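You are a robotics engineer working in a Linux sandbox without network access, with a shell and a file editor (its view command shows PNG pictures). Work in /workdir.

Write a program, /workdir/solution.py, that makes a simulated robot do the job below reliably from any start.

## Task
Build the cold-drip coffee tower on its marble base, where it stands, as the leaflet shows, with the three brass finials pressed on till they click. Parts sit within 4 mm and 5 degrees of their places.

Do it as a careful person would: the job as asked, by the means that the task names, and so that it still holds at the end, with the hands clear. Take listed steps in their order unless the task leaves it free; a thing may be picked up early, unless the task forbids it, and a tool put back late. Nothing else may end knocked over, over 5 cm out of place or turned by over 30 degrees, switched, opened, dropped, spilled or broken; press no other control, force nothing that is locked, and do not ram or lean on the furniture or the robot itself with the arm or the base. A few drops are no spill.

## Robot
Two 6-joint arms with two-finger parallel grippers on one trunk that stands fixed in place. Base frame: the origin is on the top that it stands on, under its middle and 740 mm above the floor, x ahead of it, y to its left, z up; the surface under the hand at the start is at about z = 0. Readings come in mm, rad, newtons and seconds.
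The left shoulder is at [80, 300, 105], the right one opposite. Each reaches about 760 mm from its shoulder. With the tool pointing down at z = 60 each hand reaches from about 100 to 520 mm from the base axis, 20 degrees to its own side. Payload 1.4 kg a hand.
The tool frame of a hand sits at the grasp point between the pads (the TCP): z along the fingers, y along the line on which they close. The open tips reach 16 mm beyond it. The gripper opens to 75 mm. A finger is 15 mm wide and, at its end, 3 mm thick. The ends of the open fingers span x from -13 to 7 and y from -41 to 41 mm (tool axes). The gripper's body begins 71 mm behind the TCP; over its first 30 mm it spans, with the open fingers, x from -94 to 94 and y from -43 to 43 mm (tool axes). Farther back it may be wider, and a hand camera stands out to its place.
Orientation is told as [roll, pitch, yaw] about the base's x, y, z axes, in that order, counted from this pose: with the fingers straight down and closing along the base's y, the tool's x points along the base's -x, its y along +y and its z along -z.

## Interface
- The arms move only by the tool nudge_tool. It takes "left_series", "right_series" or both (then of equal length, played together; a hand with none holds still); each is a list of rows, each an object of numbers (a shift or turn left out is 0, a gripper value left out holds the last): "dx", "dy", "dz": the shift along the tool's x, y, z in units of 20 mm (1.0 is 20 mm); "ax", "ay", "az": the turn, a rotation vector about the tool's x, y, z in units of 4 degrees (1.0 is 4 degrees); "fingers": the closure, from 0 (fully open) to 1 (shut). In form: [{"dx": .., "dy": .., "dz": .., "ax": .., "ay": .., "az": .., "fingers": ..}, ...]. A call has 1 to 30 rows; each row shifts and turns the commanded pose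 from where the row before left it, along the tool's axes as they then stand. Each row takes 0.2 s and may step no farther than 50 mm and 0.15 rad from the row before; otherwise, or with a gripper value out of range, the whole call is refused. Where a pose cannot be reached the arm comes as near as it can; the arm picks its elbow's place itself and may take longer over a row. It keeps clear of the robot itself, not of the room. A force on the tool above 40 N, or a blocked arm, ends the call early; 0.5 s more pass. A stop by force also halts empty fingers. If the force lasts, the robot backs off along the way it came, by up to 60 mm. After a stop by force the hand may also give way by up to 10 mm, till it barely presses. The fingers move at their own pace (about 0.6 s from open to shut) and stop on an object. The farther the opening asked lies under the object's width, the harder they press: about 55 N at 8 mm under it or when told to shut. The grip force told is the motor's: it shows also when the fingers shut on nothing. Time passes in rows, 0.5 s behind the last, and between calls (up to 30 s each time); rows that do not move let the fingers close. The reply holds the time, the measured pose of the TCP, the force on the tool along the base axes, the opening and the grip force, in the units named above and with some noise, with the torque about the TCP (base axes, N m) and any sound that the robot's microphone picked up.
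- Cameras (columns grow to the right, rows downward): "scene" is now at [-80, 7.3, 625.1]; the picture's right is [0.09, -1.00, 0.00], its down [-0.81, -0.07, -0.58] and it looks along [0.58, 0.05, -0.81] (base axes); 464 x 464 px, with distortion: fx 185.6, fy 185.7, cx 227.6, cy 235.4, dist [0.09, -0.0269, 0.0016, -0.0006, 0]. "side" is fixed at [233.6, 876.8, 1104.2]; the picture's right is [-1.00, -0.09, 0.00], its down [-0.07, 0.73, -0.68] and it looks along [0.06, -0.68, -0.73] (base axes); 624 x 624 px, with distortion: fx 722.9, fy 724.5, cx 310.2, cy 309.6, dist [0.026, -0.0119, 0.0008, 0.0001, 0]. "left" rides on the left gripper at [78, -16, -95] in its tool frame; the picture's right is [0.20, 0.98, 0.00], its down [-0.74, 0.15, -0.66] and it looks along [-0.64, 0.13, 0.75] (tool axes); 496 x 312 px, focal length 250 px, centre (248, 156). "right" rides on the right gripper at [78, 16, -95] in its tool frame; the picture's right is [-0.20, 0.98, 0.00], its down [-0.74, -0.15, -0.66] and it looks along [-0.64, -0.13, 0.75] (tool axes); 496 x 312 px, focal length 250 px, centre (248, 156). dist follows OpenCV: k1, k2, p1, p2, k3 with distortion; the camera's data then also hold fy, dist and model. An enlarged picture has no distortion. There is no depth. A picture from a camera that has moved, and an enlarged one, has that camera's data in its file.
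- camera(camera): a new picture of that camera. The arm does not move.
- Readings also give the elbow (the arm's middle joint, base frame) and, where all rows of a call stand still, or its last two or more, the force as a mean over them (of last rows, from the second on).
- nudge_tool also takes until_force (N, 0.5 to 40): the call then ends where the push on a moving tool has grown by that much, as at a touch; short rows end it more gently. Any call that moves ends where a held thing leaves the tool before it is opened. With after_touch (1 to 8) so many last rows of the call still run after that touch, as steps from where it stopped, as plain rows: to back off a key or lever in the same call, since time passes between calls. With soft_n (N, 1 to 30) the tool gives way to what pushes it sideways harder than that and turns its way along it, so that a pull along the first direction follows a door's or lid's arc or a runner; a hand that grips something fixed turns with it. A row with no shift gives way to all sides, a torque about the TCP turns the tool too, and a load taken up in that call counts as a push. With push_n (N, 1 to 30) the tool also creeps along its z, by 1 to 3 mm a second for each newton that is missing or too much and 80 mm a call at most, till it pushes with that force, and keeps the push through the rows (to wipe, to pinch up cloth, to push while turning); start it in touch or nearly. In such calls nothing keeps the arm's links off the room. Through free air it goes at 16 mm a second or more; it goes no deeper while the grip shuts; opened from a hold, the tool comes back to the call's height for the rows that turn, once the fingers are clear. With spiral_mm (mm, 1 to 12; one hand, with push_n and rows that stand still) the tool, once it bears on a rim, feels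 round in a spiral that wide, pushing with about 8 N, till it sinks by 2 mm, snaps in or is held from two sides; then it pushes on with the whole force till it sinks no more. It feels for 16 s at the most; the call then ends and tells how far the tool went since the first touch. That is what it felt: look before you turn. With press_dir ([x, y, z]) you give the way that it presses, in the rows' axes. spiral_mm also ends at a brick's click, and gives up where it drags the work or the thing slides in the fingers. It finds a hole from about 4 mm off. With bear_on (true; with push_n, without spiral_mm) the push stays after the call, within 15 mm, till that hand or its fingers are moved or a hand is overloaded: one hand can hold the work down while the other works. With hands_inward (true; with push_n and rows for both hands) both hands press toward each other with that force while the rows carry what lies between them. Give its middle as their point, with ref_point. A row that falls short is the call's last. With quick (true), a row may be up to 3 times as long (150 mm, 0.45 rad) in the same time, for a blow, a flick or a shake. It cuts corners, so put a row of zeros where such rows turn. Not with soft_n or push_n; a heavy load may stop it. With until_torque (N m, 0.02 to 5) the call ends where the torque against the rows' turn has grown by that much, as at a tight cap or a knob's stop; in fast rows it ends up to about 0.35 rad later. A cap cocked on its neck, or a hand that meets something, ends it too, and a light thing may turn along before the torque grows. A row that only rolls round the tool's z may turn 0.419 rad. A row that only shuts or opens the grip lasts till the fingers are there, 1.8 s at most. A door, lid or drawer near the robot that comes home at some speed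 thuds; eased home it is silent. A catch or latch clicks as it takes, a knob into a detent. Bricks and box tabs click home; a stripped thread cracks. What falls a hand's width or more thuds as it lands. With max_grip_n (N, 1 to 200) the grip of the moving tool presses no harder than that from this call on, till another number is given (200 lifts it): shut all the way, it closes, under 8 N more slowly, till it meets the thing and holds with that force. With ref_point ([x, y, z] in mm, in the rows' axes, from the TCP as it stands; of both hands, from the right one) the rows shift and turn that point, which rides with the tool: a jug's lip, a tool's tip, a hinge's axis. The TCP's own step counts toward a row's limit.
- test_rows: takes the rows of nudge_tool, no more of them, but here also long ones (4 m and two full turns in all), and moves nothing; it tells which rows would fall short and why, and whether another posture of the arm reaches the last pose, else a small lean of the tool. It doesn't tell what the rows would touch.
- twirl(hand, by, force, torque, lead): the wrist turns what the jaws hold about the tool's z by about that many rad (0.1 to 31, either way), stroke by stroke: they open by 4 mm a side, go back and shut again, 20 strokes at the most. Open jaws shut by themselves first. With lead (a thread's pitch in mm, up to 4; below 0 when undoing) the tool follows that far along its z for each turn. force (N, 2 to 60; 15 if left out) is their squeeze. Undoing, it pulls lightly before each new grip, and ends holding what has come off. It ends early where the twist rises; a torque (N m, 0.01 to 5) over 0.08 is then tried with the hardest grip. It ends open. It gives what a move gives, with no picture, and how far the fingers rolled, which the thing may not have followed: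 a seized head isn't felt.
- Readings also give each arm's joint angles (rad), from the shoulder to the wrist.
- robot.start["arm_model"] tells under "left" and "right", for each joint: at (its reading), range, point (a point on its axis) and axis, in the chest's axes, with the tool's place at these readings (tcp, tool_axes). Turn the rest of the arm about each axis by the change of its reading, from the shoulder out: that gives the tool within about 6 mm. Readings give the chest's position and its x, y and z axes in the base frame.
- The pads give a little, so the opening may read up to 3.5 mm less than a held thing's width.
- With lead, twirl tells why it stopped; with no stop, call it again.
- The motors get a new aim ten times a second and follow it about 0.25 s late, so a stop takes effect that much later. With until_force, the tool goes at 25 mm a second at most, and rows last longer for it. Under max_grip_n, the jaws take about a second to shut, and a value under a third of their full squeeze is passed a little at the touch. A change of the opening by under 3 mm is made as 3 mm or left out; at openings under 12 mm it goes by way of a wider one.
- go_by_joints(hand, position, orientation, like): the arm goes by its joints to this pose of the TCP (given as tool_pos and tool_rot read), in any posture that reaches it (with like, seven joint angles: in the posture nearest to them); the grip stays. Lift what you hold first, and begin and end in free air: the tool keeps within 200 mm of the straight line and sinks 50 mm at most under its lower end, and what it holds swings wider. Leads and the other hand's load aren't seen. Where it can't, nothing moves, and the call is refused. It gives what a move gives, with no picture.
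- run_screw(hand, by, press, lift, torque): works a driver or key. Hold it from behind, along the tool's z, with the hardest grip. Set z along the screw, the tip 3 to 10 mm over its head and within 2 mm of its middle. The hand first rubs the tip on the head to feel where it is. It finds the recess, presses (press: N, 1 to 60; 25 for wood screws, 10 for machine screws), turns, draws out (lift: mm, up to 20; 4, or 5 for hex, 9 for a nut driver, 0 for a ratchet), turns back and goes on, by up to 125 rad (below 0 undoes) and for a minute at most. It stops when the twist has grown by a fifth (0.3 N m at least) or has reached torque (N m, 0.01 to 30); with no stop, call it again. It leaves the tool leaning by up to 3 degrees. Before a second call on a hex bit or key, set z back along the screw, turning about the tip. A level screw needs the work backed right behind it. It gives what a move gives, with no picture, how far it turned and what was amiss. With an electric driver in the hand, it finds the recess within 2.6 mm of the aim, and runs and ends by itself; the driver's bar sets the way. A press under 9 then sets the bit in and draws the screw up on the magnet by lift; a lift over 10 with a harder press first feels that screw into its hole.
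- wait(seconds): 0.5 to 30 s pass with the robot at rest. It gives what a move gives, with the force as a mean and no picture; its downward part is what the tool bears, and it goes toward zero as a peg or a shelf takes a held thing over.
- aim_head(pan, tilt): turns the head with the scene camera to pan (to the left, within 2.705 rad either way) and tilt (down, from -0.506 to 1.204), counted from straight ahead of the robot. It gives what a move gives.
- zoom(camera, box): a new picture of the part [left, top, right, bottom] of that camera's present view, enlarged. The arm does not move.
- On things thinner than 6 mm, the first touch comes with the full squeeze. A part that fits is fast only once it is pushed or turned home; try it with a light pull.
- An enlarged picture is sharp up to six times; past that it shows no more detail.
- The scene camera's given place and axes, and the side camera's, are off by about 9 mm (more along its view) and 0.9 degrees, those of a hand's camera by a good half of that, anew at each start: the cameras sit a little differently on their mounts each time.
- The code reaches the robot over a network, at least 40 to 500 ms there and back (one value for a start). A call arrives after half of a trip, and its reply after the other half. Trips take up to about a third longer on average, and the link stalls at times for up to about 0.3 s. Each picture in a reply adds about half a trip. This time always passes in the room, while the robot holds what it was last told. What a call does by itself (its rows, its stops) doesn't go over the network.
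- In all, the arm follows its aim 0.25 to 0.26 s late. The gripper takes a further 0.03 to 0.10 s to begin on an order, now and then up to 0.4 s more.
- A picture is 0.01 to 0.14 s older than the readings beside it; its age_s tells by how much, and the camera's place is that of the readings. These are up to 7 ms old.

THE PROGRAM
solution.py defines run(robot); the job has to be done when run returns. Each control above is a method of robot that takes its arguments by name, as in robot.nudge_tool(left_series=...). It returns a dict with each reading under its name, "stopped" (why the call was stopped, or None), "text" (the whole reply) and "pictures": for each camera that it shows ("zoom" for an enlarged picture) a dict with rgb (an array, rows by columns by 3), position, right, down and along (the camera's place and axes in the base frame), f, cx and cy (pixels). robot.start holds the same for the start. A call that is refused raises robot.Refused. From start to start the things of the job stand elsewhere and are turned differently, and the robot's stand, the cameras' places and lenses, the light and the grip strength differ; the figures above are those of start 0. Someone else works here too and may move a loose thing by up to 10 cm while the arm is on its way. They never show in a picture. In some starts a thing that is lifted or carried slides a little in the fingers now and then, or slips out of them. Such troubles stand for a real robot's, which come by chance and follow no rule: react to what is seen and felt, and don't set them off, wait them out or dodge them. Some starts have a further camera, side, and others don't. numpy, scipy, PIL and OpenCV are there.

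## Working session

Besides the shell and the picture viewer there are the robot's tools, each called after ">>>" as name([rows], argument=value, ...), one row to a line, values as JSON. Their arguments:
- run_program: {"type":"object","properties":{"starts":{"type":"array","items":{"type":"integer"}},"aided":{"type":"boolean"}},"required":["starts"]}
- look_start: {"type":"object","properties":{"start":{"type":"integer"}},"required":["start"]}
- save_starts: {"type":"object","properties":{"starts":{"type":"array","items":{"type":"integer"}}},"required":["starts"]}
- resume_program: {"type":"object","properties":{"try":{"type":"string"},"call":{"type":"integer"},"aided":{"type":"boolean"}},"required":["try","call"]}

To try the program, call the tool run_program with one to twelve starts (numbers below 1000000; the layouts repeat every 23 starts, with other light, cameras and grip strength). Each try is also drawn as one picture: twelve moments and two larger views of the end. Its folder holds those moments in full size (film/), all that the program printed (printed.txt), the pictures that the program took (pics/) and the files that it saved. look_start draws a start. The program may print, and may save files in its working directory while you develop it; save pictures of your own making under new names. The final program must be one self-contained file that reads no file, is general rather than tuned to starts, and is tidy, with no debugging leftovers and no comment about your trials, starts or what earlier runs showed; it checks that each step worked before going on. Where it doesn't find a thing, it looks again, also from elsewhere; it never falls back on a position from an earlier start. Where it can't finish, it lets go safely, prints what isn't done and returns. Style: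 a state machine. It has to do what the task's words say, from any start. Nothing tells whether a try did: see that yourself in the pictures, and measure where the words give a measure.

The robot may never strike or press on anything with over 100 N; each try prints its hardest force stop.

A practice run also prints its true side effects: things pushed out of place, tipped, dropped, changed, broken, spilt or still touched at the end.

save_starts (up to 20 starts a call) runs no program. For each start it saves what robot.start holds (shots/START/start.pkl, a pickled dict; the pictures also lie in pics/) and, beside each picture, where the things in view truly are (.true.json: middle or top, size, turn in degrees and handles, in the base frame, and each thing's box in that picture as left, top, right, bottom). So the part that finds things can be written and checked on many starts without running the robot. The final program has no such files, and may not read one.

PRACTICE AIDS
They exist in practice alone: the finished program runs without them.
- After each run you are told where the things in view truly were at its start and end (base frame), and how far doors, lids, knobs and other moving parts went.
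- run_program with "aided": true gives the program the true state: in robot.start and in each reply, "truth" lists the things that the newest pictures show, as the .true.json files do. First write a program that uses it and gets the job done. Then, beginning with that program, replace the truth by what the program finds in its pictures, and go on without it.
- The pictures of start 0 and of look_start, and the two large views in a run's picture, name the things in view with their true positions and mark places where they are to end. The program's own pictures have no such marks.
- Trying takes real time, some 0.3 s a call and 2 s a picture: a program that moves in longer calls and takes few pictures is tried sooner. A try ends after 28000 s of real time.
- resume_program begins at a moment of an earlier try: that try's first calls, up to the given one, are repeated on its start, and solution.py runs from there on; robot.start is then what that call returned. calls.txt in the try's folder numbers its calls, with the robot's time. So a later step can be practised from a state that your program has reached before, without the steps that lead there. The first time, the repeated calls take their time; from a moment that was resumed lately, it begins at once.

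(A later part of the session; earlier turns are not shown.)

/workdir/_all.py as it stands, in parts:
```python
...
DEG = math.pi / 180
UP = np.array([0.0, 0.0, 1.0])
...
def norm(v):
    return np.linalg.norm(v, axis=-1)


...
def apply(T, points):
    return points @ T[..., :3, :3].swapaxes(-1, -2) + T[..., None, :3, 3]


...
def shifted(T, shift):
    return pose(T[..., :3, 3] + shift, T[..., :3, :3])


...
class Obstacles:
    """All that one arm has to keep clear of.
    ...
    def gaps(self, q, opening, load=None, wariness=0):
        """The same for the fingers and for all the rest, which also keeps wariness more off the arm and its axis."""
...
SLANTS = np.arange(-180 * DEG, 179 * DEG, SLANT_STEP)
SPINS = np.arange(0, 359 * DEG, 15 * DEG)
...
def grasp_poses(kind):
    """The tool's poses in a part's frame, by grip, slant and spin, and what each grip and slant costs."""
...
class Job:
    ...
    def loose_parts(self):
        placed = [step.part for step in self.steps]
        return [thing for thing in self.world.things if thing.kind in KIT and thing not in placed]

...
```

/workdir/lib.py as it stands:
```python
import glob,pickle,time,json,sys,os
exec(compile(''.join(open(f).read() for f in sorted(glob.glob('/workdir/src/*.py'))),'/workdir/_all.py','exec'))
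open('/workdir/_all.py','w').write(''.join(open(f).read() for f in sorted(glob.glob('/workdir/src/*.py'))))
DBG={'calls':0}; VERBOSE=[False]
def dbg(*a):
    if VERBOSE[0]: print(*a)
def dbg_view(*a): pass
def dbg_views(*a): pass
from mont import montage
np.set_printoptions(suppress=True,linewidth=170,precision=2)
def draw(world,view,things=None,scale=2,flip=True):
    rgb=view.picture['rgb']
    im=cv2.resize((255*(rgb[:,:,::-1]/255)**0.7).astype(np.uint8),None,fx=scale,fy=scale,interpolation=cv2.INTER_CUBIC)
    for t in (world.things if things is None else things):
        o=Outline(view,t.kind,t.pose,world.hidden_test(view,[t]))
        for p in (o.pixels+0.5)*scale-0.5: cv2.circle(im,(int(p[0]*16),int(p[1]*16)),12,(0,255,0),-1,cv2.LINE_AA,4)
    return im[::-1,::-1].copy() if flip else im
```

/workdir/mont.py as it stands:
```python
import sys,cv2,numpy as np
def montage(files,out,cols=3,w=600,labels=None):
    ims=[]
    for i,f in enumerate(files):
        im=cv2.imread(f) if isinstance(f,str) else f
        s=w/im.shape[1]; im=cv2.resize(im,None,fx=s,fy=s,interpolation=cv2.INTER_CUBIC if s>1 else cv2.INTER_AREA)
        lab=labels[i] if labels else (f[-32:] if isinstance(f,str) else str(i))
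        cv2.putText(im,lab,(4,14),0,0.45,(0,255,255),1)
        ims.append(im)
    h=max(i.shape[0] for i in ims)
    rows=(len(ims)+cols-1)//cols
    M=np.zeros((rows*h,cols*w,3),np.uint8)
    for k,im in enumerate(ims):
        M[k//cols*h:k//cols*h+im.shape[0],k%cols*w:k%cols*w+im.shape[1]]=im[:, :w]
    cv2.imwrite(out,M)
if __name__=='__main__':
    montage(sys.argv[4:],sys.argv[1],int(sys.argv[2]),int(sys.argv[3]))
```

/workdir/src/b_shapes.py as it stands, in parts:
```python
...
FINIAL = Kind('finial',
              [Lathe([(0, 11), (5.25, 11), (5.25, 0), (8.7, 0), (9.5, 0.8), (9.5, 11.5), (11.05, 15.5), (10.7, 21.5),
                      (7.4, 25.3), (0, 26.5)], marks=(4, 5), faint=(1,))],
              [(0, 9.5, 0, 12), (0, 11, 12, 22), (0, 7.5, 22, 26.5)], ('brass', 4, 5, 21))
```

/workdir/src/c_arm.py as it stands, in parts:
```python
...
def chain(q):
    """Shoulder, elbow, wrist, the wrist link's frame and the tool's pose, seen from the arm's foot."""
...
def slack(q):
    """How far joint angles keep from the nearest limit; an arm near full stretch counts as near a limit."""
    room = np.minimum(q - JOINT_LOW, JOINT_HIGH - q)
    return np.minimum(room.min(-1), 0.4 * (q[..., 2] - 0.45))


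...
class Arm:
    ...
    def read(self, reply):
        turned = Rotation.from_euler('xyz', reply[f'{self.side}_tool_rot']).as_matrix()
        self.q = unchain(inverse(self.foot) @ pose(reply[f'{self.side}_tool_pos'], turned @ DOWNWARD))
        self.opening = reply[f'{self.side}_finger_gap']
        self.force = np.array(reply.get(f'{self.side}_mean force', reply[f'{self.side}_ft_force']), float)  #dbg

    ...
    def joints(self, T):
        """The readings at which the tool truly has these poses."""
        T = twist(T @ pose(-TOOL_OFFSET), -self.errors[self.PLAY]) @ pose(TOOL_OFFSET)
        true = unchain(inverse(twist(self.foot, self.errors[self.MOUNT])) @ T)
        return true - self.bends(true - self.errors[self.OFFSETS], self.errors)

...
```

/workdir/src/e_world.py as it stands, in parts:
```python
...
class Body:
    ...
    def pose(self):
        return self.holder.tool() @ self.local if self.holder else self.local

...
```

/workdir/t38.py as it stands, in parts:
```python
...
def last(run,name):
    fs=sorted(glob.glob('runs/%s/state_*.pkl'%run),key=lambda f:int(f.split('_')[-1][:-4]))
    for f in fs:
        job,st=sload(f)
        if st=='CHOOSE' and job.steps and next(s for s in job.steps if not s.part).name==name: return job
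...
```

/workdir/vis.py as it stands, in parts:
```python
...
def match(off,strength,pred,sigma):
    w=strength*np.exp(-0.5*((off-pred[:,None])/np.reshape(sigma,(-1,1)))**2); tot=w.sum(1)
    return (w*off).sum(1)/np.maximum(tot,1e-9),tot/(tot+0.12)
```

```bash
cd /workdir && cat dbg.py && cat t23.py && cat t42.py && cat t33.py && cat t38.py && ls runs/021_start52 | grep -v '^v[0-9]' | head -50
```

```text
# ---- development hooks
import pickle, time, os, traceback
np.set_printoptions(suppress=True, linewidth=200, precision=2)
DBG = {'calls': 0, 'views': 0, 'truth': [], 'log': open('log.txt', 'w')}
def dbg(*a):
    print(*a, file=DBG['log'], flush=True)
def dbg_twist(A, B):
    d = between(A, B); return '%s %s' % (d[:3].round(1), (d[3:] / DEG).round(1))
def dbg_call(hands, control, arguments, reply):
    DBG['calls'] += 1
    known = ('time', 'left_', 'right_', 'left joints allow', 'right joints allow', 'chest', 'head pan', 'stops so', 'stopped', 'text', 'pictures', 'truth')
    odd = {k: v for k, v in reply.items() if not k.startswith(known)}
    if reply['stopped'] or odd or 'push_n' in arguments:
        dbg('   !!', reply['stopped'], odd, [l for l in reply['text'].split('\n') if not l.startswith(known)][:6])
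        if 'rows' in DBG:
            with open('rows_%d.pkl' % DBG['calls'], 'wb') as f: pickle.dump((DBG['rows'], [a.q for a in hands.world.arms], reply['text']), f)
def dbg_state(job, state):
    w = job.world
    dbg('[%s] t=%.0f cpu=%.0f call=%d' % (state.name, w.readings['time'], time.process_time(), DBG['calls']))
    if state in (State.CHOOSE, State.SEAT, State.RECOVER):
        robot = job.robot; job.hands.robot = job.robot = None
        readings, w.readings = w.readings, {k: v for k, v in w.readings.items() if k != 'pictures'}
        with open('state_%d.pkl' % DBG['calls'], 'wb') as f: DbgPickler(f).dump((job, state.name))
        job.hands.robot = job.robot = robot; w.readings = readings
    if STOP and eval(STOP): raise KeyError('stop')
class DbgPickler(pickle.Pickler):
    def persistent_id(self, o):
        if isinstance(o, (Kind, type)):
            for k, v in globals().items():
                if v is o: return k
        return None
class DbgUnpickler(pickle.Unpickler):
    def persistent_load(self, k): return globals()[k]
def dbg_draw(world, view, things, scale=1.5):
    im = cv2.resize((255 * (view.picture['rgb'][:, :, ::-1] / 255) ** 0.7).astype(np.uint8), None, fx=scale, fy=scale, interpolation=cv2.INTER_CUBIC)
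    for t in things:
        o = Outline(view, t.kind, t.pose, world.hidden_test(view, [t]), 7)
        for p in (o.pixels + 0.5) * scale - 0.5: cv2.circle(im, (int(p[0] * 16), int(p[1] * 16)), 10, (0, 255, 0), -1, cv2.LINE_AA, 4)
    return im[::-1, ::-1]
def dbg_pack(view):
    return dict(side=view.arm.side, pose=view.pose, pic={k: v for k, v in view.picture.items() if k != 'rgb'}, png=cv2.imencode('.png', view.picture['rgb'])[1],
                readings={k: v for k, v in view.readings.items() if k != 'pictures'})
def dbg_views(views):
    with open('set_%d.pkl' % DBG['calls'], 'wb') as f: pickle.dump([dbg_pack(v) for v in views], f)
    dbg('   set_%d' % DBG['calls'], len(views))
def dbg_view(world, view, things, supports):
    DBG['views'] += 1
    cv2.imwrite('v%03d.jpg' % DBG['views'], dbg_draw(world, view, things))
    with open('v%03d.pkl' % DBG['views'], 'wb') as f:
        pickle.dump(dict(dbg_pack(view), things=[(t.kind.name, t.pose, t.holder is not None, t in things) for t in world.things],
                         arms=[(a.q, a.errors.copy(), a.opening) for a in world.arms]), f)
    dbg('   v%03d' % DBG['views'], view.arm.side[0], 'lock', getattr(view, 'locked', None), ' '.join('%s:%.2f' % (t.kind.name.split()[0], s) for t, s in supports.items()))
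STOP = ''
def run(robot):
    try:
        if RESUME:
            with open(RESUME, 'rb') as f: job, state = DbgUnpickler(f).load()
            job.hands.robot = job.robot = robot; DBG['calls'] = int(RESUME.split('_')[-1][:-4])
            job.run(State[state])
        else:
            Job(robot).run()
    except Exception:
        dbg(traceback.format_exc()); print(traceback.format_exc()[-300:])
from lib import *
class DbgUnpickler(pickle.Unpickler):
    def persistent_load(self, k): return globals()[k]
def sload(f):
    job,st=DbgUnpickler(open(f,'rb')).load()
    if not hasattr(job,'laden_sag'):
        for a in job.world.arms: a.sag=between(a.nominal(a.q),a.nominal(a.q+a.sag)).clip(*SAG_RANGE)
        job.empty_sag=job.laden_sag=np.zeros(6)
    return job,st
if __name__=='__main__':
    job,st=sload('runs/017_start5/state_693.pkl'); w=job.world
    step=next(s for s in job.steps if not s.part); part=[t for t in job.loose_parts() if t.kind is FINIAL][0]
    print(part.pose, step.seat())
    for t in w.things: print(t.kind.name,t.middle.round(),t.pose[:3,2])
    for arm in w.arms:
        on=arrival(w,arm,part,step.seat(),HANDLING[FINIAL]); s=station(w,arm,part,part.pose)
        print(arm.side,'onward slants',[(round(SLANTS[i]/DEG),round(on[0,i].min(),1)) for i in range(len(SLANTS)) if np.isfinite(on[0,i]).any()])
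        print(arm.side,'station slants',[(round(SLANTS[i]/DEG),round(s[0,i].min(),1)) for i in range(len(SLANTS)) if np.isfinite(s[0,i]).any()])
exec(open('t23.py').read().split("if __name__")[0])
VERBOSE[0]=True
def sviews(w,f):
    out=[]
    for d in pickle.load(open(f,'rb')):
        w.read(d['readings']); arm=[a for a in w.arms if a.side==d['side']][0]
        v=View(arm,w.other(arm),d['readings'],dict(d['pic'],rgb=cv2.imdecode(d['png'],1))); v.pose=d['pose']; out.append(v)
    return out
if __name__=='__main__':
  for s,c,n in((23,905,910),(36,878,883),(41,1229,1234)):
    job,st=sload('runs/018_start%d/state_%d.pkl'%(s,c)); w=job.world
    lid=[t for t in w.things if t.kind is LID][0]; print(s,lid.middle)
    v=sviews(w,'runs/018_start%d/set_%d.pkl'%(s,n)); w.lose(lid)
    for t in Search(w,v).find(LID,1): print(w.measure(v[0],t),t.middle,t.pose[:3,2])
exec(open('t23.py').read().split("if __name__")[0])
KINDS={k.name:k for k in (BASE,MAT,CARAFE,LONG_POST,SHORT_POST,SHELF,CUP,TANK,FILTER,SCREEN,LID,FINIAL)}
def vload(f):
    d=pickle.load(open(f,'rb')); w=World(d['readings'])
    for a,(q,e,o) in zip(w.arms,d['arms']): a.q,a.errors,a.opening=q,e,o
    w.flags={}
    for name,T,held,meas in d['things']:
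        b=Body(KINDS[name],T,None); w.things.append(b); w.flags[b]=(held,meas)
    arm=[a for a in w.arms if a.side==d['side']][0]
    v=View(arm,w.other(arm),d['readings'],dict(d['pic'],rgb=cv2.imdecode(d['png'],1))); v.pose=d['pose']
    return w,v
HOLES=Kind('holes',SHELF.shape[1:])
def curve(w,v,t,blur=1):
    spins=np.arange(-60,60,2)
    sight=[(v,w.hidden_test(v))]
    return spins,np.array([Search.edge_match(sight,HOLES,t.pose@pose(R=turn(2,s*DEG)),np.zeros((1,3)),blur)[0] for s in spins])
if __name__=='__main__':
  for run in sys.argv[1:]:
    state=None;step=''
    for l in open('runs/018_start%s/log.txt'%run):
        if l[0]=='[': state=l.split(']')[0][1:]
        if ' cost ' in l: step=l[:11]
        if l.startswith('   v') and 'shelf' in step and state in('REACH','GRASP','CARRY','SEAT'):
            w,v=vload('runs/018_start%s/%s.pkl'%(run,l.split()[0]))
            sh=[t for t in w.things if t.kind is SHELF]
            t=min(sh,key=lambda t:min(norm(t.middle-a.tool()[:3,3]) for a in w.arms)-1000*w.flags[t][0])
            t0=time.process_time(); s,c=curve(w,v,t); b=np.argmax(c)
            print(run,step,state,l.split()[0],v.arm.side[0],'best',s[b],'%.1f'%c[b],'at0 %.1f'%c[29:32].max(),'second %.1f'%c[np.abs((s-s[b]+60)%120-60)>7].max(),'cpu %.1f'%(time.process_time()-t0))
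exec(open('t23.py').read().split("if __name__")[0])
def last(run,name):
    fs=sorted(glob.glob('runs/%s/state_*.pkl'%run),key=lambda f:int(f.split('_')[-1][:-4]))
    for f in fs:
        job,st=sload(f)
        if st=='CHOOSE' and job.steps and next(s for s in job.steps if not s.part).name==name: return job
if __name__=='__main__':
  for run in('018_start31','018_start30'):
    job=last(run,'finial 3'); w=job.world; part=[t for t in job.loose_parts() if t.kind is FINIAL][0]
    print(part.middle,part.pose[:3,2]); g,_=grasp_poses(FINIAL); T=(part.pose@g).reshape(-1,4,4); idx=np.array(np.unravel_index(np.arange(len(T)),g.shape[:3])).T
    for arm in w.arms:
        q=arm.joints(T); room=np.minimum(slack(q),slack(arm.joints(shifted(T,25*UP)))); low=(apply(T,arm.bulk[:,:3])[...,2]-arm.bulk[:,3]).min(1)
        a=np.flatnonzero((room>0.025)&(low>0)); print(arm.side,len(a))
        if not len(a): continue
        ob=Obstacles(w,arm,{part:part.pose},parked=True,wary=False); f,r=ob.gaps(q[a],35)
        out=norm(chain(q[a])[3][:,:2,3])
        o=np.argsort(-np.minimum(f+3,r))[:8]
        print(np.c_[idx[a,0],SLANTS[idx[a,1]]/DEG,SPINS[idx[a,2]]/DEG,f,r,out,room[a],q[a]][o])
calls.txt
film
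film.png
log.txt
pics
printed.txt
rows_663.pkl
rows_706.pkl
rows_747.pkl
rows_857.pkl
set_1000.pkl
set_1053.pkl
set_111.pkl
set_115.pkl
set_119.pkl
set_124.pkl
set_129.pkl
set_134.pkl
set_139.pkl
set_58.pkl
set_949.pkl
solution.py
state_1000.pkl
state_1053.pkl
state_111.pkl
state_115.pkl
state_119.pkl
state_124.pkl
state_129.pkl
state_134.pkl
state_139.pkl
state_162.pkl
state_180.pkl
state_200.pkl
state_222.pkl
state_242.pkl
state_259.pkl
state_277.pkl
state_295.pkl
state_318.pkl
state_338.pkl
state_360.pkl
state_379.pkl
state_399.pkl
state_433.pkl
state_455.pkl
state_471.pkl
state_492.pkl
state_512.pkl
state_532.pkl
```

```bash
cd /workdir && grep -n "water tank" runs/021_start52/log.txt | head -40 | cut -c1-260; ls runs | tail -40 | tr '\n' ' '
```

```text
8:   trial water tank [15, 9, 8, 6, 6, 0] colour 0.40 (array([ 474., -271.,   36.]), array([-0.27, -0.96, -0.  ]))
9:   trial water tank [14, 14, 8, 8, 8, 0] colour 0.38 (array([ 475., -271.,   36.]), array([-0.27, -0.96, -0.  ]))
10:   trial water tank [14, 14, 8, 8, 7, 0] colour 0.48 (array([ 475., -271.,   36.]), array([-0.27, -0.96, -0.  ]))
11:   trial water tank [14, 6, 5, 5, 4, 0] colour 0.48 (array([ 475., -271.,   36.]), array([-0.24, -0.97, -0.01]))
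82:   trial water tank [27, 15, 12, 9, 8, 0] colour 0.31 (array([ 465., -301.,   35.]), array([ 0.28,  0.96, -0.01]))
740:water tank right cost 1.5 slant 80 from [ 464. -302.   35.] [ 0.28  0.96 -0.01] rest False
742:   WIDE water tank 0.53 0.64 [-13.7   5.7  -0.6] [-0.4  0.1 -7. ]
016_start2 017_start2 017_start5 018_start23 018_start24 018_start26 018_start27 018_start29 018_start30 018_start31 018_start36 018_start38 018_start41 018_start43 018_start44 019_start2 020_start46 020_start48 020_start56 020_start57 020_start59 020_start60 020_start62 020_start63 020_start64 020_start65 020_start67 020_start68 021_start47 021_start49 021_start50 021_start51 021_start52 021_start53 021_start54 021_start55 021_start58 021_start61 021_start66 021_start90 
```

```bash
cd /workdir && sed -n 1,110p runs/021_start52/log.txt | cut -c1-200; sed -n 738,770p runs/021_start52/log.txt | cut -c1-200; cat lib.py | head -40
```

```text
[RISE] t=0 cpu=1 call=0
[SURVEY] t=9 cpu=1 call=4
   set_58 16
   base? [430.  12.   8.] [np.float64(0.8), np.float64(0.75), np.float64(0.8), np.float64(0.8), np.float64(0.83)]
   base [425.02  -1.8    7.84] spin 0 [29.07 32.53]
   trial shelf [32, 24, 23, 23, 23, 0] colour 0.51 (array([ 352., -277.,   27.]), array([-0.,  0.,  1.]))
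   trial shelf [29, 21, 21, 21, 20, 0] colour 0.46 (array([356., 272.,  26.]), array([0., 0., 1.]))
   trial water tank [15, 9, 8, 6, 6, 0] colour 0.40 (array([ 474., -271.,   36.]), array([-0.27, -0.96, -0.  ]))
   trial water tank [14, 14, 8, 8, 8, 0] colour 0.38 (array([ 475., -271.,   36.]), array([-0.27, -0.96, -0.  ]))
   trial water tank [14, 14, 8, 8, 7, 0] colour 0.48 (array([ 475., -271.,   36.]), array([-0.27, -0.96, -0.  ]))
   trial water tank [14, 6, 5, 5, 4, 0] colour 0.48 (array([ 475., -271.,   36.]), array([-0.24, -0.97, -0.01]))
   trial brew cup [20, 20, 20, 20, 0] colour 0.51 (array([506., 253.,  59.]), array([-0.04,  0.04,  1.  ]))
   trial long post [25, 18, 13, 11, 9, 0] colour 0.64 (array([412., 141.,  78.]), array([ 0.01, -0.  ,  1.  ]))
   trial long post [31, 22, 10, 8, 6, 0] colour 0.63 (array([304., 141.,  79.]), array([0.01, 0.  , 1.  ]))
   trial long post [24, 17, 10, 9, 8, 0] colour 0.56 (array([358., 141.,  79.]), array([ 0.01, -0.  ,  1.  ]))
   trial short post [30, 23, 17, 12, 9, 0] colour 0.66 (array([ 303., -144.,   72.]), array([0., 0., 1.]))
   trial short post [25, 18, 12, 10, 9, 0] colour 0.59 (array([ 357., -144.,   72.]), array([0., 0., 1.]))
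   trial short post [25, 18, 11, 8, 7, 0] colour 0.58 (array([ 412., -144.,   71.]), array([0.01, 0.  , 1.  ]))
   trial carafe [21, 19, 18, 18, 17, 0] colour 0.24 (array([504., 159.,  53.]), array([ 0.01, -0.01,  1.  ]))
   holder lid 0
   holder lid 10.524659276589423
   trial lid [19, 19, 19, 19, 18, 0] colour 0.61 (array([ 569., -239.,   19.]), array([ 0.19, -0.  ,  0.98]))
   trial lid [13, 8, 5, 5, 5, 0] colour 0.58 (array([ 557., -243.,   18.]), array([-0.1 ,  0.05, -0.99]))
   trial lid [5, 5, 5, 4, 4, 0] colour 0.48 (array([ 557., -234.,    9.]), array([-0.31,  0.54, -0.79]))
   trial lid [5, 5, 5, 5, 4, 0] colour 0.45 (array([ 554., -246.,   24.]), array([-0.47,  0.6 , -0.65]))
   trial filter disc [27, 27, 27, 27, 27, 0] colour 0.55 (array([500., 365.,  33.]), array([-0.,  0.,  1.]))
   holder drip screen 0
   holder drip screen 10.019625710696179
   trial drip screen [6, 6, 5, 5, 4, 0] colour 0.28 (array([ 61., 376.,   8.]), array([0.05, 0.12, 0.99]))
   trial drip screen [3, 3, 3, 3, 0] colour 0.26 (array([ 294., -344.,   21.]), array([-0.03, -0.17,  0.98]))
   trial drip screen [5, 5, 4, 3, 3, 0] colour 0.25 (array([ 439., -338.,   27.]), array([-0.04, -0.18,  0.98]))
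   trial drip screen [6, 6, 5, 4, 2, 0] colour 0.23 (array([ 64., 229.,  11.]), array([-0.19, -0.16,  0.97]))
   trial finial [15, 15, 15, 15, 11, 0] colour 0.75 (array([204., -98.,  12.]), array([0.1 , 0.99, 0.13]))
   trial finial [19, 19, 19, 19, 18, 0] colour 0.72 (array([296.,  54.,  22.]), array([-0.05,  0.01,  1.  ]))
   trial finial [13, 13, 13, 13, 10, 0] colour 0.68 (array([245.,  23.,  12.]), array([-0.78, -0.62,  0.13]))
   trial finial [14, 14, 14, 14, 10, 0] colour 0.42 (array([244.,  23.,  13.]), array([-0.78, -0.61,  0.09]))
   trial finial [16, 16, 16, 11, 11, 0] colour 0.40 (array([205., -98.,  12.]), array([0.1 , 0.99, 0.13]))
   trial finial [10, 10, 10, 10, 9, 0] colour 0.28 (array([243.,  20.,   9.]), array([-0.24,  0.2 ,  0.95]))
   v001 l lock 0.8 carafe:0.73 shelf:0.77 long:0.84 long:0.86 lid:0.80 long:0.86 brew:0.82 finial:0.83
   v002 l lock 0.8 carafe:0.69 shelf:0.86 long:0.85 lid:0.70 long:0.86 long:0.85 short:0.85 brew:0.79 finial:0.81
   v003 l lock 0.78 carafe:0.68 shelf:0.83 long:0.82 long:0.83 long:0.84 brew:0.76 filter:0.87 finial:0.86
   v004 l lock 0.83 shelf:0.83 filter:0.85 brew:0.79
   v005 l lock 0.81 shelf:0.85 carafe:0.74 filter:0.87 brew:0.80 finial:0.80 long:0.88 finial:0.87
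   v006 l lock 0.81 shelf:0.86 filter:0.85 long:0.88 long:0.87 long:0.89 finial:0.86
   v007 l lock 0.81 shelf:0.85 long:0.82 carafe:0.69 short:0.77 short:0.82 shelf:0.84 short:0.82 long:0.83 lid:0.77 long:0.83 finial:0.76 filter:0.87 finial:0.86 water:0.77 brew:0.82
   v008 l lock 0.8 short:0.84 lid:0.78 shelf:0.84 short:0.84 short:0.82 long:0.85 water:0.77 finial:0.84 long:0.88 finial:0.82 long:0.88 finial:0.81 carafe:0.62
   v009 r lock 0.81 lid:0.79 short:0.86 short:0.87 water:0.79 shelf:0.74 carafe:0.74 short:0.87 finial:0.85
   v010 r lock 0.8 short:0.86 short:0.85 shelf:0.77 short:0.86 long:0.79 long:0.80 long:0.83 finial:0.79 carafe:0.74 finial:0.79 filter:0.80
   v011 r lock 0.79 shelf:0.84 lid:0.73 short:0.87 water:0.77 finial:0.79 carafe:0.71 short:0.88
   v012 r lock 0.79 shelf:0.84 lid:0.80 water:0.74 short:0.89
   v013 r lock 0.81 shelf:0.83 water:0.79
   v014 r lock 0.85 shelf:0.86
   v015 r lock 0.8 shelf:0.84 shelf:0.85 short:0.78 long:0.82 long:0.84 long:0.85 short:0.79 short:0.84 finial:0.81 carafe:0.68 finial:0.86 brew:0.79 finial:0.78
   v016 r lock 0.81 shelf:0.84 long:0.86 long:0.72 carafe:0.72 long:0.86 short:0.89 finial:0.84 finial:0.73 short:0.87 finial:0.84 brew:0.84
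   set_111 16
   holder drip screen 0
   holder drip screen 5.990486043492373
   trial drip screen [15, 12, 11, 9, 9, 0] colour 0.31 (array([ 504., -344.,   18.]), array([0.04, 0.  , 1.  ]))
   trial drip screen [2, 2, 2, 2, 1, 0] colour 0.29 (array([447., 282.,  22.]), array([-0.25, -0.18,  0.95]))
   trial drip screen [8, 7, 7, 6, 5, 0] colour 0.40 (array([ 64., 215.,  16.]), array([0.36, 0.1 , 0.93]))
   trial drip screen [7, 0] colour 0.27 (array([ 61., 228.,  10.]), array([ 0.24, -0.16,  0.96]))
   v017 l lock 0.82 drip:0.81
   v018 l lock 0.83 
   v019 l lock 0.78 
   v020 l lock 0.79 
   v021 l lock 0.84 
   v022 l lock 0.86 
   v023 l lock 0.82 
   v024 l lock 0.82 
   v025 r lock 0.82 
   v026 r lock 0.79 
   v027 r lock 0.8 drip:0.76
   v028 r lock 0.79 drip:0.77
   v029 r lock 0.8 drip:0.74
   v030 r lock 0.8 drip:0.79
   v031 r lock 0.82 
   v032 r lock 0.83 
[CHOOSE] t=252 cpu=145 call=111
[FIND] t=252 cpu=145 call=111
   v033 r lock 0.74 
   set_115 1
   trial water tank [27, 15, 12, 9, 8, 0] colour 0.31 (array([ 465., -301.,   35.]), array([ 0.28,  0.96, -0.01]))
   v034 r lock None 
[CHOOSE] t=276 cpu=148 call=115
[FIND] t=276 cpu=148 call=115
   v035 r lock 0.72 
   set_119 1
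   holder lid 0
   holder lid 0
   trial lid [35, 35, 35, 10, 10, 0] colour 0.45 (array([ 568., -242.,   19.]), array([ 0.23, -0.  ,  0.97]))
   v036 r lock None 
[CHOOSE] t=286 cpu=151 call=119
[FIND] t=286 cpu=151 call=119
   v037 l lock 0.79 
   set_124 1
   trial finial [28, 28, 28, 22, 21, 0] colour 0.54 (array([297.,  54.,  21.]), array([ 0.01, -0.02,  1.  ]))
   v038 l lock None 
[CHOOSE] t=299 cpu=154 call=124
[FIND] t=299 cpu=154 call=124
   v039 r lock 0.85 
   set_129 1
   trial finial [30, 30, 30, 19, 13, 0] colour 0.52 (array([205., -99.,  13.]), array([0.08, 0.99, 0.09]))
   v040 r lock None 
[CHOOSE] t=313 cpu=156 call=129
[FIND] t=313 cpu=156 call=129
   v041 l lock 0.79 
   set_134 1
   trial finial [24, 24, 24, 24, 12, 0] colour 0.49 (array([245.,  22.,  12.]), array([-0.79, -0.61,  0.11]))
   v042 l lock None 
[CHOOSE] t=328 cpu=160 call=134
   offset [-0.1  0.2  0.1] [0.3 0.6 0. ] F [ 0.07 -0.36  0.27] doubt 0.30
[CHOOSE] t=1318 cpu=369 call=753
water tank right cost 1.5 slant 80 from [ 464. -302.   35.] [ 0.28  0.96 -0.01] rest False
[REACH] t=1318 cpu=369 call=753
   WIDE water tank 0.53 0.64 [-13.7   5.7  -0.6] [-0.4  0.1 -7. ]
   v214 r lock 0.48 water:0.64 lid:0.73
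[GRASP] t=1330 cpu=371 call=757
   steer [-3.9  4.4 -4.9] [-0.3  0.3 -7.1]
   steer [0.4 0.2 0.4] [ 0.1 -0.2  0.1]
   steer [ -1.   -4.1 -23.2] [ 0.1 -0.2  0.1]
   v215 r lock 0.63 water:0.63
   steer [ -1.   -4.6 -11.9] [ 0.2 -0.2 -0.3]
   steer [-0.6  0.7  0.1] [-0.  -0.1 -0.2]
   gap 56.4 for 56
   steer [ 0.  0. 46.] [0. 0. 0.]
   steer [ 0.8 -0.   5.3] [ 0.  -0.4 -0.1]
   steer [-0.3  0.  -0.5] [ 0.  -0.1 -0.1]
   v216 r lock None water:0.59
   in hand [-1.   0.1 -0.6] [0.  0.2 0.1] gap 56.4
[CARRY] t=1343 cpu=372 call=767
   v217 r lock 0.85 water:0.56 shelf:0.87
   v218 l lock 0.79 shelf:0.84 water:0.69 short:0.85
   offset [-2.5 -3.1 38.3] [0.6 0.6 0. ] F [-0.36 -0.38 -1.72] doubt 0.68
[SEAT] t=1366 cpu=376 call=775
   steer [ 1.8  3.8 -0.3] [-0.6 -0.6 -0. ]
   steer [-0.  -0.3  2.1] [ 0.3 -0.1 -0.2]
   v219 r lock 0.85 water:0.57 shelf:0.87
   v220 l lock 0.78 shelf:0.83 water:0.70 short:0.83
   offset [-0.8 -0.8 36.8] [-0.4  0.4 -0.1] F [ 0.1  -0.45 -1.38] doubt 0.56
   steer [ 0.4  0.3 -1.8] [ 0.4 -0.4  0.1]
   steer [-0.3 -0.4  1.1] [ 0.3 -0.1  0.1]
   aim 28.9 reads [ 0.4 -0.5 27.4] [-0.3  0.2 -0. ] F [ 1.7  0.8 -0.6]
   aim 15.4 reads [ 0.8  0.4 13.4] [-0.2  0.  -0. ] F [ 1.6  0.7 -0.3]
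import glob,pickle,time,json,sys,os
exec(compile(''.join(open(f).read() for f in sorted(glob.glob('/workdir/src/*.py'))),'/workdir/_all.py','exec'))
open('/workdir/_all.py','w').write(''.join(open(f).read() for f in sorted(glob.glob('/workdir/src/*.py'))))
DBG={'calls':0}; VERBOSE=[False]
def dbg(*a):
    if VERBOSE[0]: print(*a)
def dbg_view(*a): pass
def dbg_views(*a): pass
from mont import montage
np.set_printoptions(suppress=True,linewidth=170,precision=2)
def draw(world,view,things=None,scale=2,flip=True):
    rgb=view.picture['rgb']
    im=cv2.resize((255*(rgb[:,:,::-1]/255)**0.7).astype(np.uint8),None,fx=scale,fy=scale,interpolation=cv2.INTER_CUBIC)
    for t in (world.things if things is None else things):
        o=Outline(view,t.kind,t.pose,world.hidden_test(view,[t]))
        for p in (o.pixels+0.5)*scale-0.5: cv2.circle(im,(int(p[0]*16),int(p[1]*16)),12,(0,255,0),-1,cv2.LINE_AA,4)
    return im[::-1,::-1].copy() if flip else im
```

```bash
cd /workdir && python mont.py v/m1.png 2 740 runs/021_start52/v033.jpg runs/021_start52/v034.jpg runs/021_start52/v009.jpg runs/021_start52/v214.jpg
```

```text
(no output)
```

View /workdir/v/m1.png

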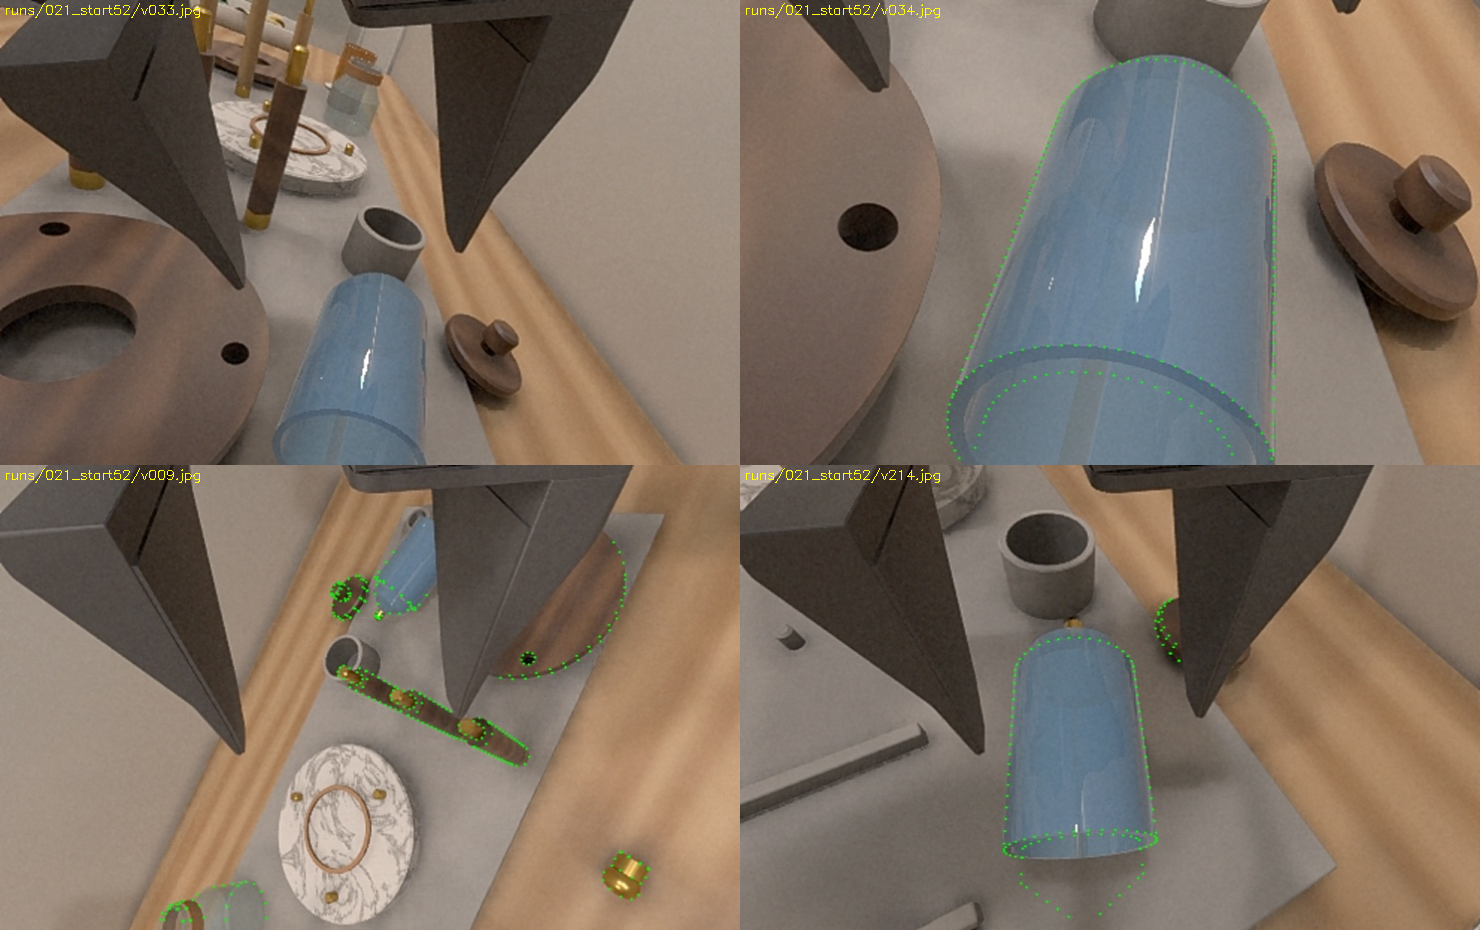

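```bash
cd /workdir && cat > t50.py <<'E'
import glob,re,collections,numpy as np
st=collections.defaultdict(list)
for f in sorted(glob.glob('runs/02[01]_*/log.txt')):
    state=None;key=None
    for l in open(f):
        if l[0]=='[': state=l.split(']')[0][1:]
        m=re.match(r'(\S+)( \S+)*? (left|right) cost',l)
        if m: 
            name=l.split(' left')[0].split(' right')[0]; key={'lower':'shelf','upper':'shelf'}.get(name.split()[0],name.split()[0])
        if l.startswith('   v') and state=='REACH':
            s=[float(x) for x in re.findall(key+r':(\d\.\d+)',l)]
            if s: st[key].append((s[0],f[5:16]))
for k,v in st.items():
    v.sort(); print(k,len(v),v[:6],'median',v[len(v)//2][0])
E
python t50.py; grep -c "FIND" runs/02[01]_*/log.txt | tr '\n' ' ' | sed 's/runs\///g; s/\/log.txt//g'
```

```text
carafe 25 [(0.7, '021_start50'), (0.7, '021_start55'), (0.71, '020_start64'), (0.71, '021_start58'), (0.72, '020_start46'), (0.72, '020_start60')] median 0.75
long 72 [(0.75, '020_start60'), (0.76, '021_start61'), (0.77, '020_start46'), (0.79, '020_start60'), (0.81, '020_start59'), (0.81, '020_start65')] median 0.87
shelf 54 [(0.79, '021_start90'), (0.8, '020_start68'), (0.81, '021_start49'), (0.82, '020_start46'), (0.82, '020_start68'), (0.82, '020_start68')] median 0.84
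brew 24 [(0.79, '021_start90'), (0.8, '020_start60'), (0.8, '020_start68'), (0.8, '021_start50'), (0.8, '021_start58'), (0.81, '020_start46')] median 0.82
filter 25 [(0.28, '020_start67'), (0.76, '020_start67'), (0.76, '021_start58'), (0.77, '020_start60'), (0.8, '020_start46'), (0.8, '021_start54')] median 0.84
drip 24 [(0.7, '020_start57'), (0.71, '021_start50'), (0.73, '021_start61'), (0.74, '020_start46'), (0.74, '020_start62'), (0.75, '020_start63')] median 0.78
short 72 [(0.81, '021_start90'), (0.83, '020_start67'), (0.83, '021_start54'), (0.83, '021_start61'), (0.84, '021_start47'), (0.85, '020_start56')] median 0.87
finial 82 [(0.69, '021_start47'), (0.71, '021_start49'), (0.71, '021_start61'), (0.73, '020_start48'), (0.73, '020_start60'), (0.73, '020_start62')] median 0.78
water 24 [(0.64, '021_start52'), (0.81, '020_start57'), (0.82, '020_start63'), (0.83, '020_start57'), (0.83, '021_start50'), (0.84, '020_start65')] median 0.85
lid 28 [(0.11, '021_start52'), (0.71, '021_start90'), (0.73, '020_start48'), (0.74, '020_start65'), (0.75, '020_start59'), (0.75, '021_start51')] median 0.78
020_start46:4 020_start48:7 020_start56:4 020_start57:6 020_start59:4 020_start60:5 020_start62:4 020_start63:5 020_start64:8 020_start65:4 020_start67:5 020_start68:7 021_start47:4 021_start49:10 021_start50:5 021_start51:4 021_start52:8 021_start53:8 021_start54:4 021_start55:16 021_start58:6 021_start61:4 021_start66:6 021_start90:4 
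```

```bash
cd /workdir && cat > t51.py <<'E'
exec(open('t38.py').read().split("if __name__=='__main__':\n  for run")[0])
job=last('021_start55','finial 3'); w=job.world; part=[t for t in job.loose_parts() if t.kind is FINIAL][0]
print(part.middle,part.pose[:3,2]); g,_=grasp_poses(FINIAL); T=(part.pose@g).reshape(-1,4,4); idx=np.array(np.unravel_index(np.arange(len(T)),g.shape[:3])).T
for arm in w.arms:
    q=arm.joints(T); room=np.minimum(slack(q),slack(arm.joints(shifted(T,25*UP)))); low=(apply(T,arm.bulk[:,:3])[...,2]-arm.bulk[:,3]).min(1)
    a=np.flatnonzero((room>0.0)&(low>0)); print(arm.side,len(a))
    if not len(a): continue
    ob=Obstacles(w,arm,{part:part.pose},parked=True,wary=False); f,r=ob.gaps(q[a],35)
    out=norm(chain(q[a])[3][:,:2,3])
    o=np.argsort(-np.minimum(f+3,r))[:12]
    print(np.c_[idx[a,0],SLANTS[idx[a,1]]/DEG,SPINS[idx[a,2]]/DEG,f,r,out,room[a],q[a],T[a,:3,2]][o])
E
python t51.py; tail -5 runs/021_start55/log.txt | cut -c1-200; ls runs/021_start55/film runs/021_start55/pics | head -30 | tr '\n' ' '
```

```text
[125.77 285.93  13.15] [-0.42  0.9   0.12]
left 365
[[   1.    110.     45.     -5.7    -2.63  197.53    0.01    0.07    0.21    2.39    1.41   -0.15   -1.95   -0.78    0.09   -0.61]
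 [   1.    105.     45.     -5.49   -2.86  193.19    0.03    0.15    0.18    2.4     1.39   -0.13   -1.9    -0.77    0.01   -0.64]
 [   1.    100.     45.     -5.26   -3.07  189.03    0.05    0.23    0.15    2.42    1.37   -0.1    -1.84   -0.74   -0.07   -0.67]
 [   1.   -100.    225.     -5.26   -3.07  213.97    0.14   -0.18    0.29    2.35    1.29    0.21    1.03   -0.74   -0.07   -0.67]
 [   1.    -55.    225.     -5.53   -3.18  177.04    0.11    0.52    0.09    2.48    1.3     0.47    1.5    -0.31   -0.7    -0.64]
 [   1.     95.     45.     -5.02   -3.24  185.12    0.06    0.31    0.13    2.44    1.35   -0.08   -1.79   -0.71   -0.15   -0.68]
 [   1.    -95.    225.     -5.01   -3.24  209.63    0.14   -0.11    0.25    2.36    1.28    0.24    1.07   -0.71   -0.15   -0.68]
 [   1.    -50.    225.     -5.73   -3.29  174.22    0.1     0.61    0.1     2.49    1.31    0.49    1.57   -0.25   -0.75   -0.61]
 [   1.    -60.    225.     -5.31   -3.33  180.24    0.12    0.44    0.09    2.47    1.29    0.44    1.43   -0.38   -0.65   -0.66]
 [   1.     90.     45.     -4.75   -3.37  181.52    0.08    0.4     0.11    2.46    1.34   -0.06   -1.73   -0.68   -0.23   -0.7 ]
 [   1.    -90.    225.     -4.74   -3.38  205.15    0.14   -0.04    0.21    2.38    1.28    0.27    1.11   -0.68   -0.23   -0.7 ]
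 [   1.    -65.    225.     -5.06   -3.44  183.79    0.13    0.35    0.09    2.46    1.29    0.41    1.37   -0.44   -0.59   -0.68]]
right 56
[[  1.   135.    30.    -3.96   5.56 560.16   0.01   1.24   1.18   0.62   0.71  -0.94  -0.38  -0.65   0.55  -0.52]
 [  1.   135.    15.    -6.1    4.25 532.52   0.21   1.29   0.94   1.05   0.39  -0.73  -0.44  -0.5    0.63  -0.59]
 [  1.   130.    15.    -6.32  13.48 543.98   0.11   1.3    1.03   0.82   0.62  -0.69  -0.49  -0.49   0.57  -0.66]
 [  0.   135.    30.    -6.68   3.73 561.25   0.01   1.25   1.19   0.61   0.7   -0.93  -0.37  -0.65   0.55  -0.52]
 [  0.   135.    15.    -8.42   2.17 534.16   0.21   1.3    0.95   1.04   0.39  -0.73  -0.44  -0.5    0.63  -0.59]
 [  0.   130.    15.    -8.55  10.29 545.46   0.11   1.31   1.04   0.82   0.62  -0.69  -0.49  -0.49   0.57  -0.66]
 [  1.   135.     0.    -9.64   1.02 505.57   0.33   1.35   0.79   1.32   0.15  -0.52  -0.52  -0.34   0.71  -0.62]
 [  1.   130.     0.   -17.27  -5.78 516.22   0.27   1.37   0.84   1.18   0.32  -0.47  -0.55  -0.32   0.66  -0.69]
 [  1.   130.   345.   -20.6   -9.16 491.8    0.37   1.44   0.73   1.43   0.06  -0.25  -0.63  -0.14   0.74  -0.66]
 [  0.   130.     0.   -20.74  -7.32 518.26   0.26   1.37   0.85   1.17   0.32  -0.47  -0.55  -0.32   0.66  -0.69]
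 [  0.   130.   345.   -23.04 -11.75 494.32   0.37   1.44   0.74   1.42   0.06  -0.25  -0.63  -0.14   0.74  -0.66]
 [  1.   130.   330.   -23.06 -14.75 472.53   0.39   1.51   0.68   1.62  -0.2   -0.02  -0.73   0.04   0.81  -0.59]]
[CHOOSE] t=2006 cpu=610 call=944
SETBACK finial 3 no grasp serves
[RECOVER] t=2006 cpu=629 call=944
[CHOOSE] t=2006 cpu=629 call=944
[WITHDRAW] t=2006 cpu=629 call=944
runs/021_start55/film: 00_0s.png 01_54s.png 02_93s.png 03_194s.png 04_305s.png 05_487s.png 06_686s.png 07_1008s.png 08_1178s.png 09_1451s.png 10_1695s.png 11_2032s.png  runs/021_start55/pics: 000_left.json 000_left.png 000_right.json 000_right.png 000_scene.json 000_scene.png 000_side.json 000_side.png 012_left.json 012_left.png 015_left.json 015_left.png 019_left.json 019_left.png 022_left.json 
```

>>> look_start(start=55)

```text
time: 0.0
left_tool_pos: [397.5, 296.8, 121.7]
left_tool_rot: [-0.002, 0.01, -0.001]
left_ft_force: [0.0, -0.2, -0.5]
left_ft_torque: [0.01, 0.02, -0.01]
left_finger_gap: 75.0
left_gripper_force: 0.0
left_joint angles: [0.009, 0.44, 0.0, 1.302, 1.41, 1.569, 0.007]
left_elbow: [192.0, 299.1, 344.2]
right_tool_pos: [397.7, -296.3, 110.5]
right_tool_rot: [0.003, 0.002, 0.0]
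right_ft_force: [-0.1, -0.1, -0.8]
right_ft_torque: [0.04, -0.02, 0.02]
right_finger_gap: 75.0
right_gripper_force: 0.1
right_joint angles: [0.009, 0.429, 0.0, 1.358, 1.354, 1.567, 0.007]
right_elbow: [189.8, -299.0, 344.7]
chest position: [-0.1, -0.0, 105.0]
chest axes: [[1.0, 0.0, 0.0], [0.0, 1.0, 0.0], [0.0, 0.0, 1.0]]
pictures: runs/022_start55/pics/000_scene.png, runs/022_start55/pics/000_right.png, runs/022_start55/pics/000_left.png, runs/022_start55/pics/000_side.png
```

```bash
cd /workdir && grep -n "finial" runs/021_start55/log.txt | grep -v "^[0-9]*:   v" | cut -c1-190 | head -60; ls runs/022_start55/pics; python mont.py v/m1.png 2 700 runs/022_start55/pics/000_scene.png runs/022_start55/pics/000_side.png
```

```text
25:   trial finial [11, 11, 11, 11, 8, 0] colour 0.66 (array([165.,  12.,  11.]), array([0.57, 0.82, 0.09]))
26:   trial finial [13, 13, 13, 13, 10, 0] colour 0.66 (array([178., 234.,  13.]), array([-0.78, -0.61,  0.15]))
27:   trial finial [14, 14, 14, 14, 9, 0] colour 0.61 (array([125., 286.,  12.]), array([-0.39,  0.91,  0.11]))
28:   trial finial [13, 10, 10, 10, 8, 0] colour 0.52 (array([178., 234.,  13.]), array([-0.79, -0.59,  0.16]))
29:   trial finial [11, 11, 10, 10, 10, 0] colour 0.29 (array([164.,  10.,  10.]), array([-0.5 , -0.83, -0.23]))
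30:   trial finial [7, 7, 6, 6, 6, 0] colour 0.27 (array([121., 302.,   9.]), array([-0.17,  0.99,  0.01]))
48:   trial finial [14, 14, 14, 14, 12, 0] colour 0.69 (array([165.,  11.,  12.]), array([0.53, 0.84, 0.13]))
49:   trial finial [14, 13, 13, 10, 10, 0] colour 0.37 (array([165.,  11.,  12.]), array([0.55, 0.83, 0.13]))
50:   trial finial [8, 8, 8, 7, 6, 0] colour 0.27 (array([160.,   2.,  13.]), array([-0.35, -0.93, -0.12]))
51:   trial finial [4, 4, 3, 3, 3, 0] colour 0.24 (array([ 124., -349.,   15.]), array([-0.2 ,  0.96,  0.2 ]))
72:   trial finial [30, 30, 29, 29, 14, 0] colour 0.45 (array([125., 286.,  14.]), array([-0.44,  0.89,  0.12]))
78:   trial finial [29, 29, 29, 12, 10, 0] colour 0.52 (array([179., 235.,  13.]), array([-0.78, -0.61,  0.12]))
84:   trial finial [30, 30, 30, 30, 29, 0] colour 0.50 (array([165.,  13.,  13.]), array([0.55, 0.83, 0.06]))
707:finial 1 right cost 2.6 slant 85 from [165.  12.  13.] [0.56 0.83 0.05] rest False
752:finial 2 left cost 2.8 slant 60 from [179. 234.  13.] [-0.78 -0.61  0.12] rest False
762:SETBACK finial 2 the left hand was stopped
765:finial 2 left cost 3.2 slant 85 from [179. 234.  13.] [-0.79 -0.6   0.13] rest False
782:SETBACK finial 2 the left arm was stopped on its way
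787:   trial finial [17, 17, 17, 17, 12, 0] colour 0.69 (array([185., 178.,  12.]), array([0.91, 0.4 , 0.1 ]))
788:   trial finial [17, 17, 12, 12, 10, 0] colour 0.53 (array([185., 178.,  12.]), array([0.91, 0.4 , 0.1 ]))
789:   trial finial [7, 7, 6, 6, 4, 0] colour 0.29 (array([189., 178.,   5.]), array([ 0.36, -0.93, -0.04]))
790:   trial finial [17, 16, 12, 9, 7, 0] colour 0.19 (array([185., 179.,  12.]), array([0.9 , 0.41, 0.12]))
798:   trial finial [34, 34, 33, 15, 13, 0] colour 0.48 (array([185., 178.,  11.]), array([0.91, 0.41, 0.1 ]))
801:finial 2 left cost 2.6 slant 100 from [185. 178.  12.] [0.91 0.41 0.1 ] rest False
843:SETBACK finial 3 no grasp serves
849:   trial finial [29, 29, 29, 14, 14, 0] colour 0.50 (array([126., 285.,  14.]), array([-0.42,  0.9 ,  0.11]))
852:SETBACK finial 3 no grasp serves
858:   trial finial [34, 34, 33, 21, 19, 0] colour 0.49 (array([125., 285.,  14.]), array([-0.41,  0.9 ,  0.1 ]))
861:SETBACK finial 3 no grasp serves
867:   trial finial [28, 28, 28, 28, 13, 0] colour 0.45 (array([125., 286.,  14.]), array([-0.43,  0.89,  0.13]))
870:SETBACK finial 3 no grasp serves
876:   trial finial [37, 37, 37, 37, 17, 0] colour 0.39 (array([125., 286.,  14.]), array([-0.43,  0.9 ,  0.11]))
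879:SETBACK finial 3 no grasp serves
885:   trial finial [30, 30, 30, 14, 14, 0] colour 0.49 (array([126., 285.,  14.]), array([-0.42,  0.9 ,  0.11]))
888:SETBACK finial 3 no grasp serves
894:   trial finial [35, 35, 35, 35, 19, 0] colour 0.48 (array([125., 286.,  14.]), array([-0.41,  0.9 ,  0.1 ]))
897:SETBACK finial 3 no grasp serves
903:   trial finial [35, 35, 34, 34, 22, 0] colour 0.52 (array([125., 287.,  15.]), array([-0.43,  0.9 ,  0.07]))
906:SETBACK finial 3 no grasp serves
912:   trial finial [29, 29, 29, 28, 15, 0] colour 0.44 (array([125., 286.,  14.]), array([-0.44,  0.89,  0.13]))
915:SETBACK finial 3 no grasp serves
921:   trial finial [30, 30, 30, 15, 13, 0] colour 0.50 (array([125., 285.,  14.]), array([-0.42,  0.9 ,  0.11]))
924:SETBACK finial 3 no grasp serves
000_left.json
000_left.png
000_right.json
000_right.png
000_scene.json
000_scene.png
000_side.json
000_side.png
```

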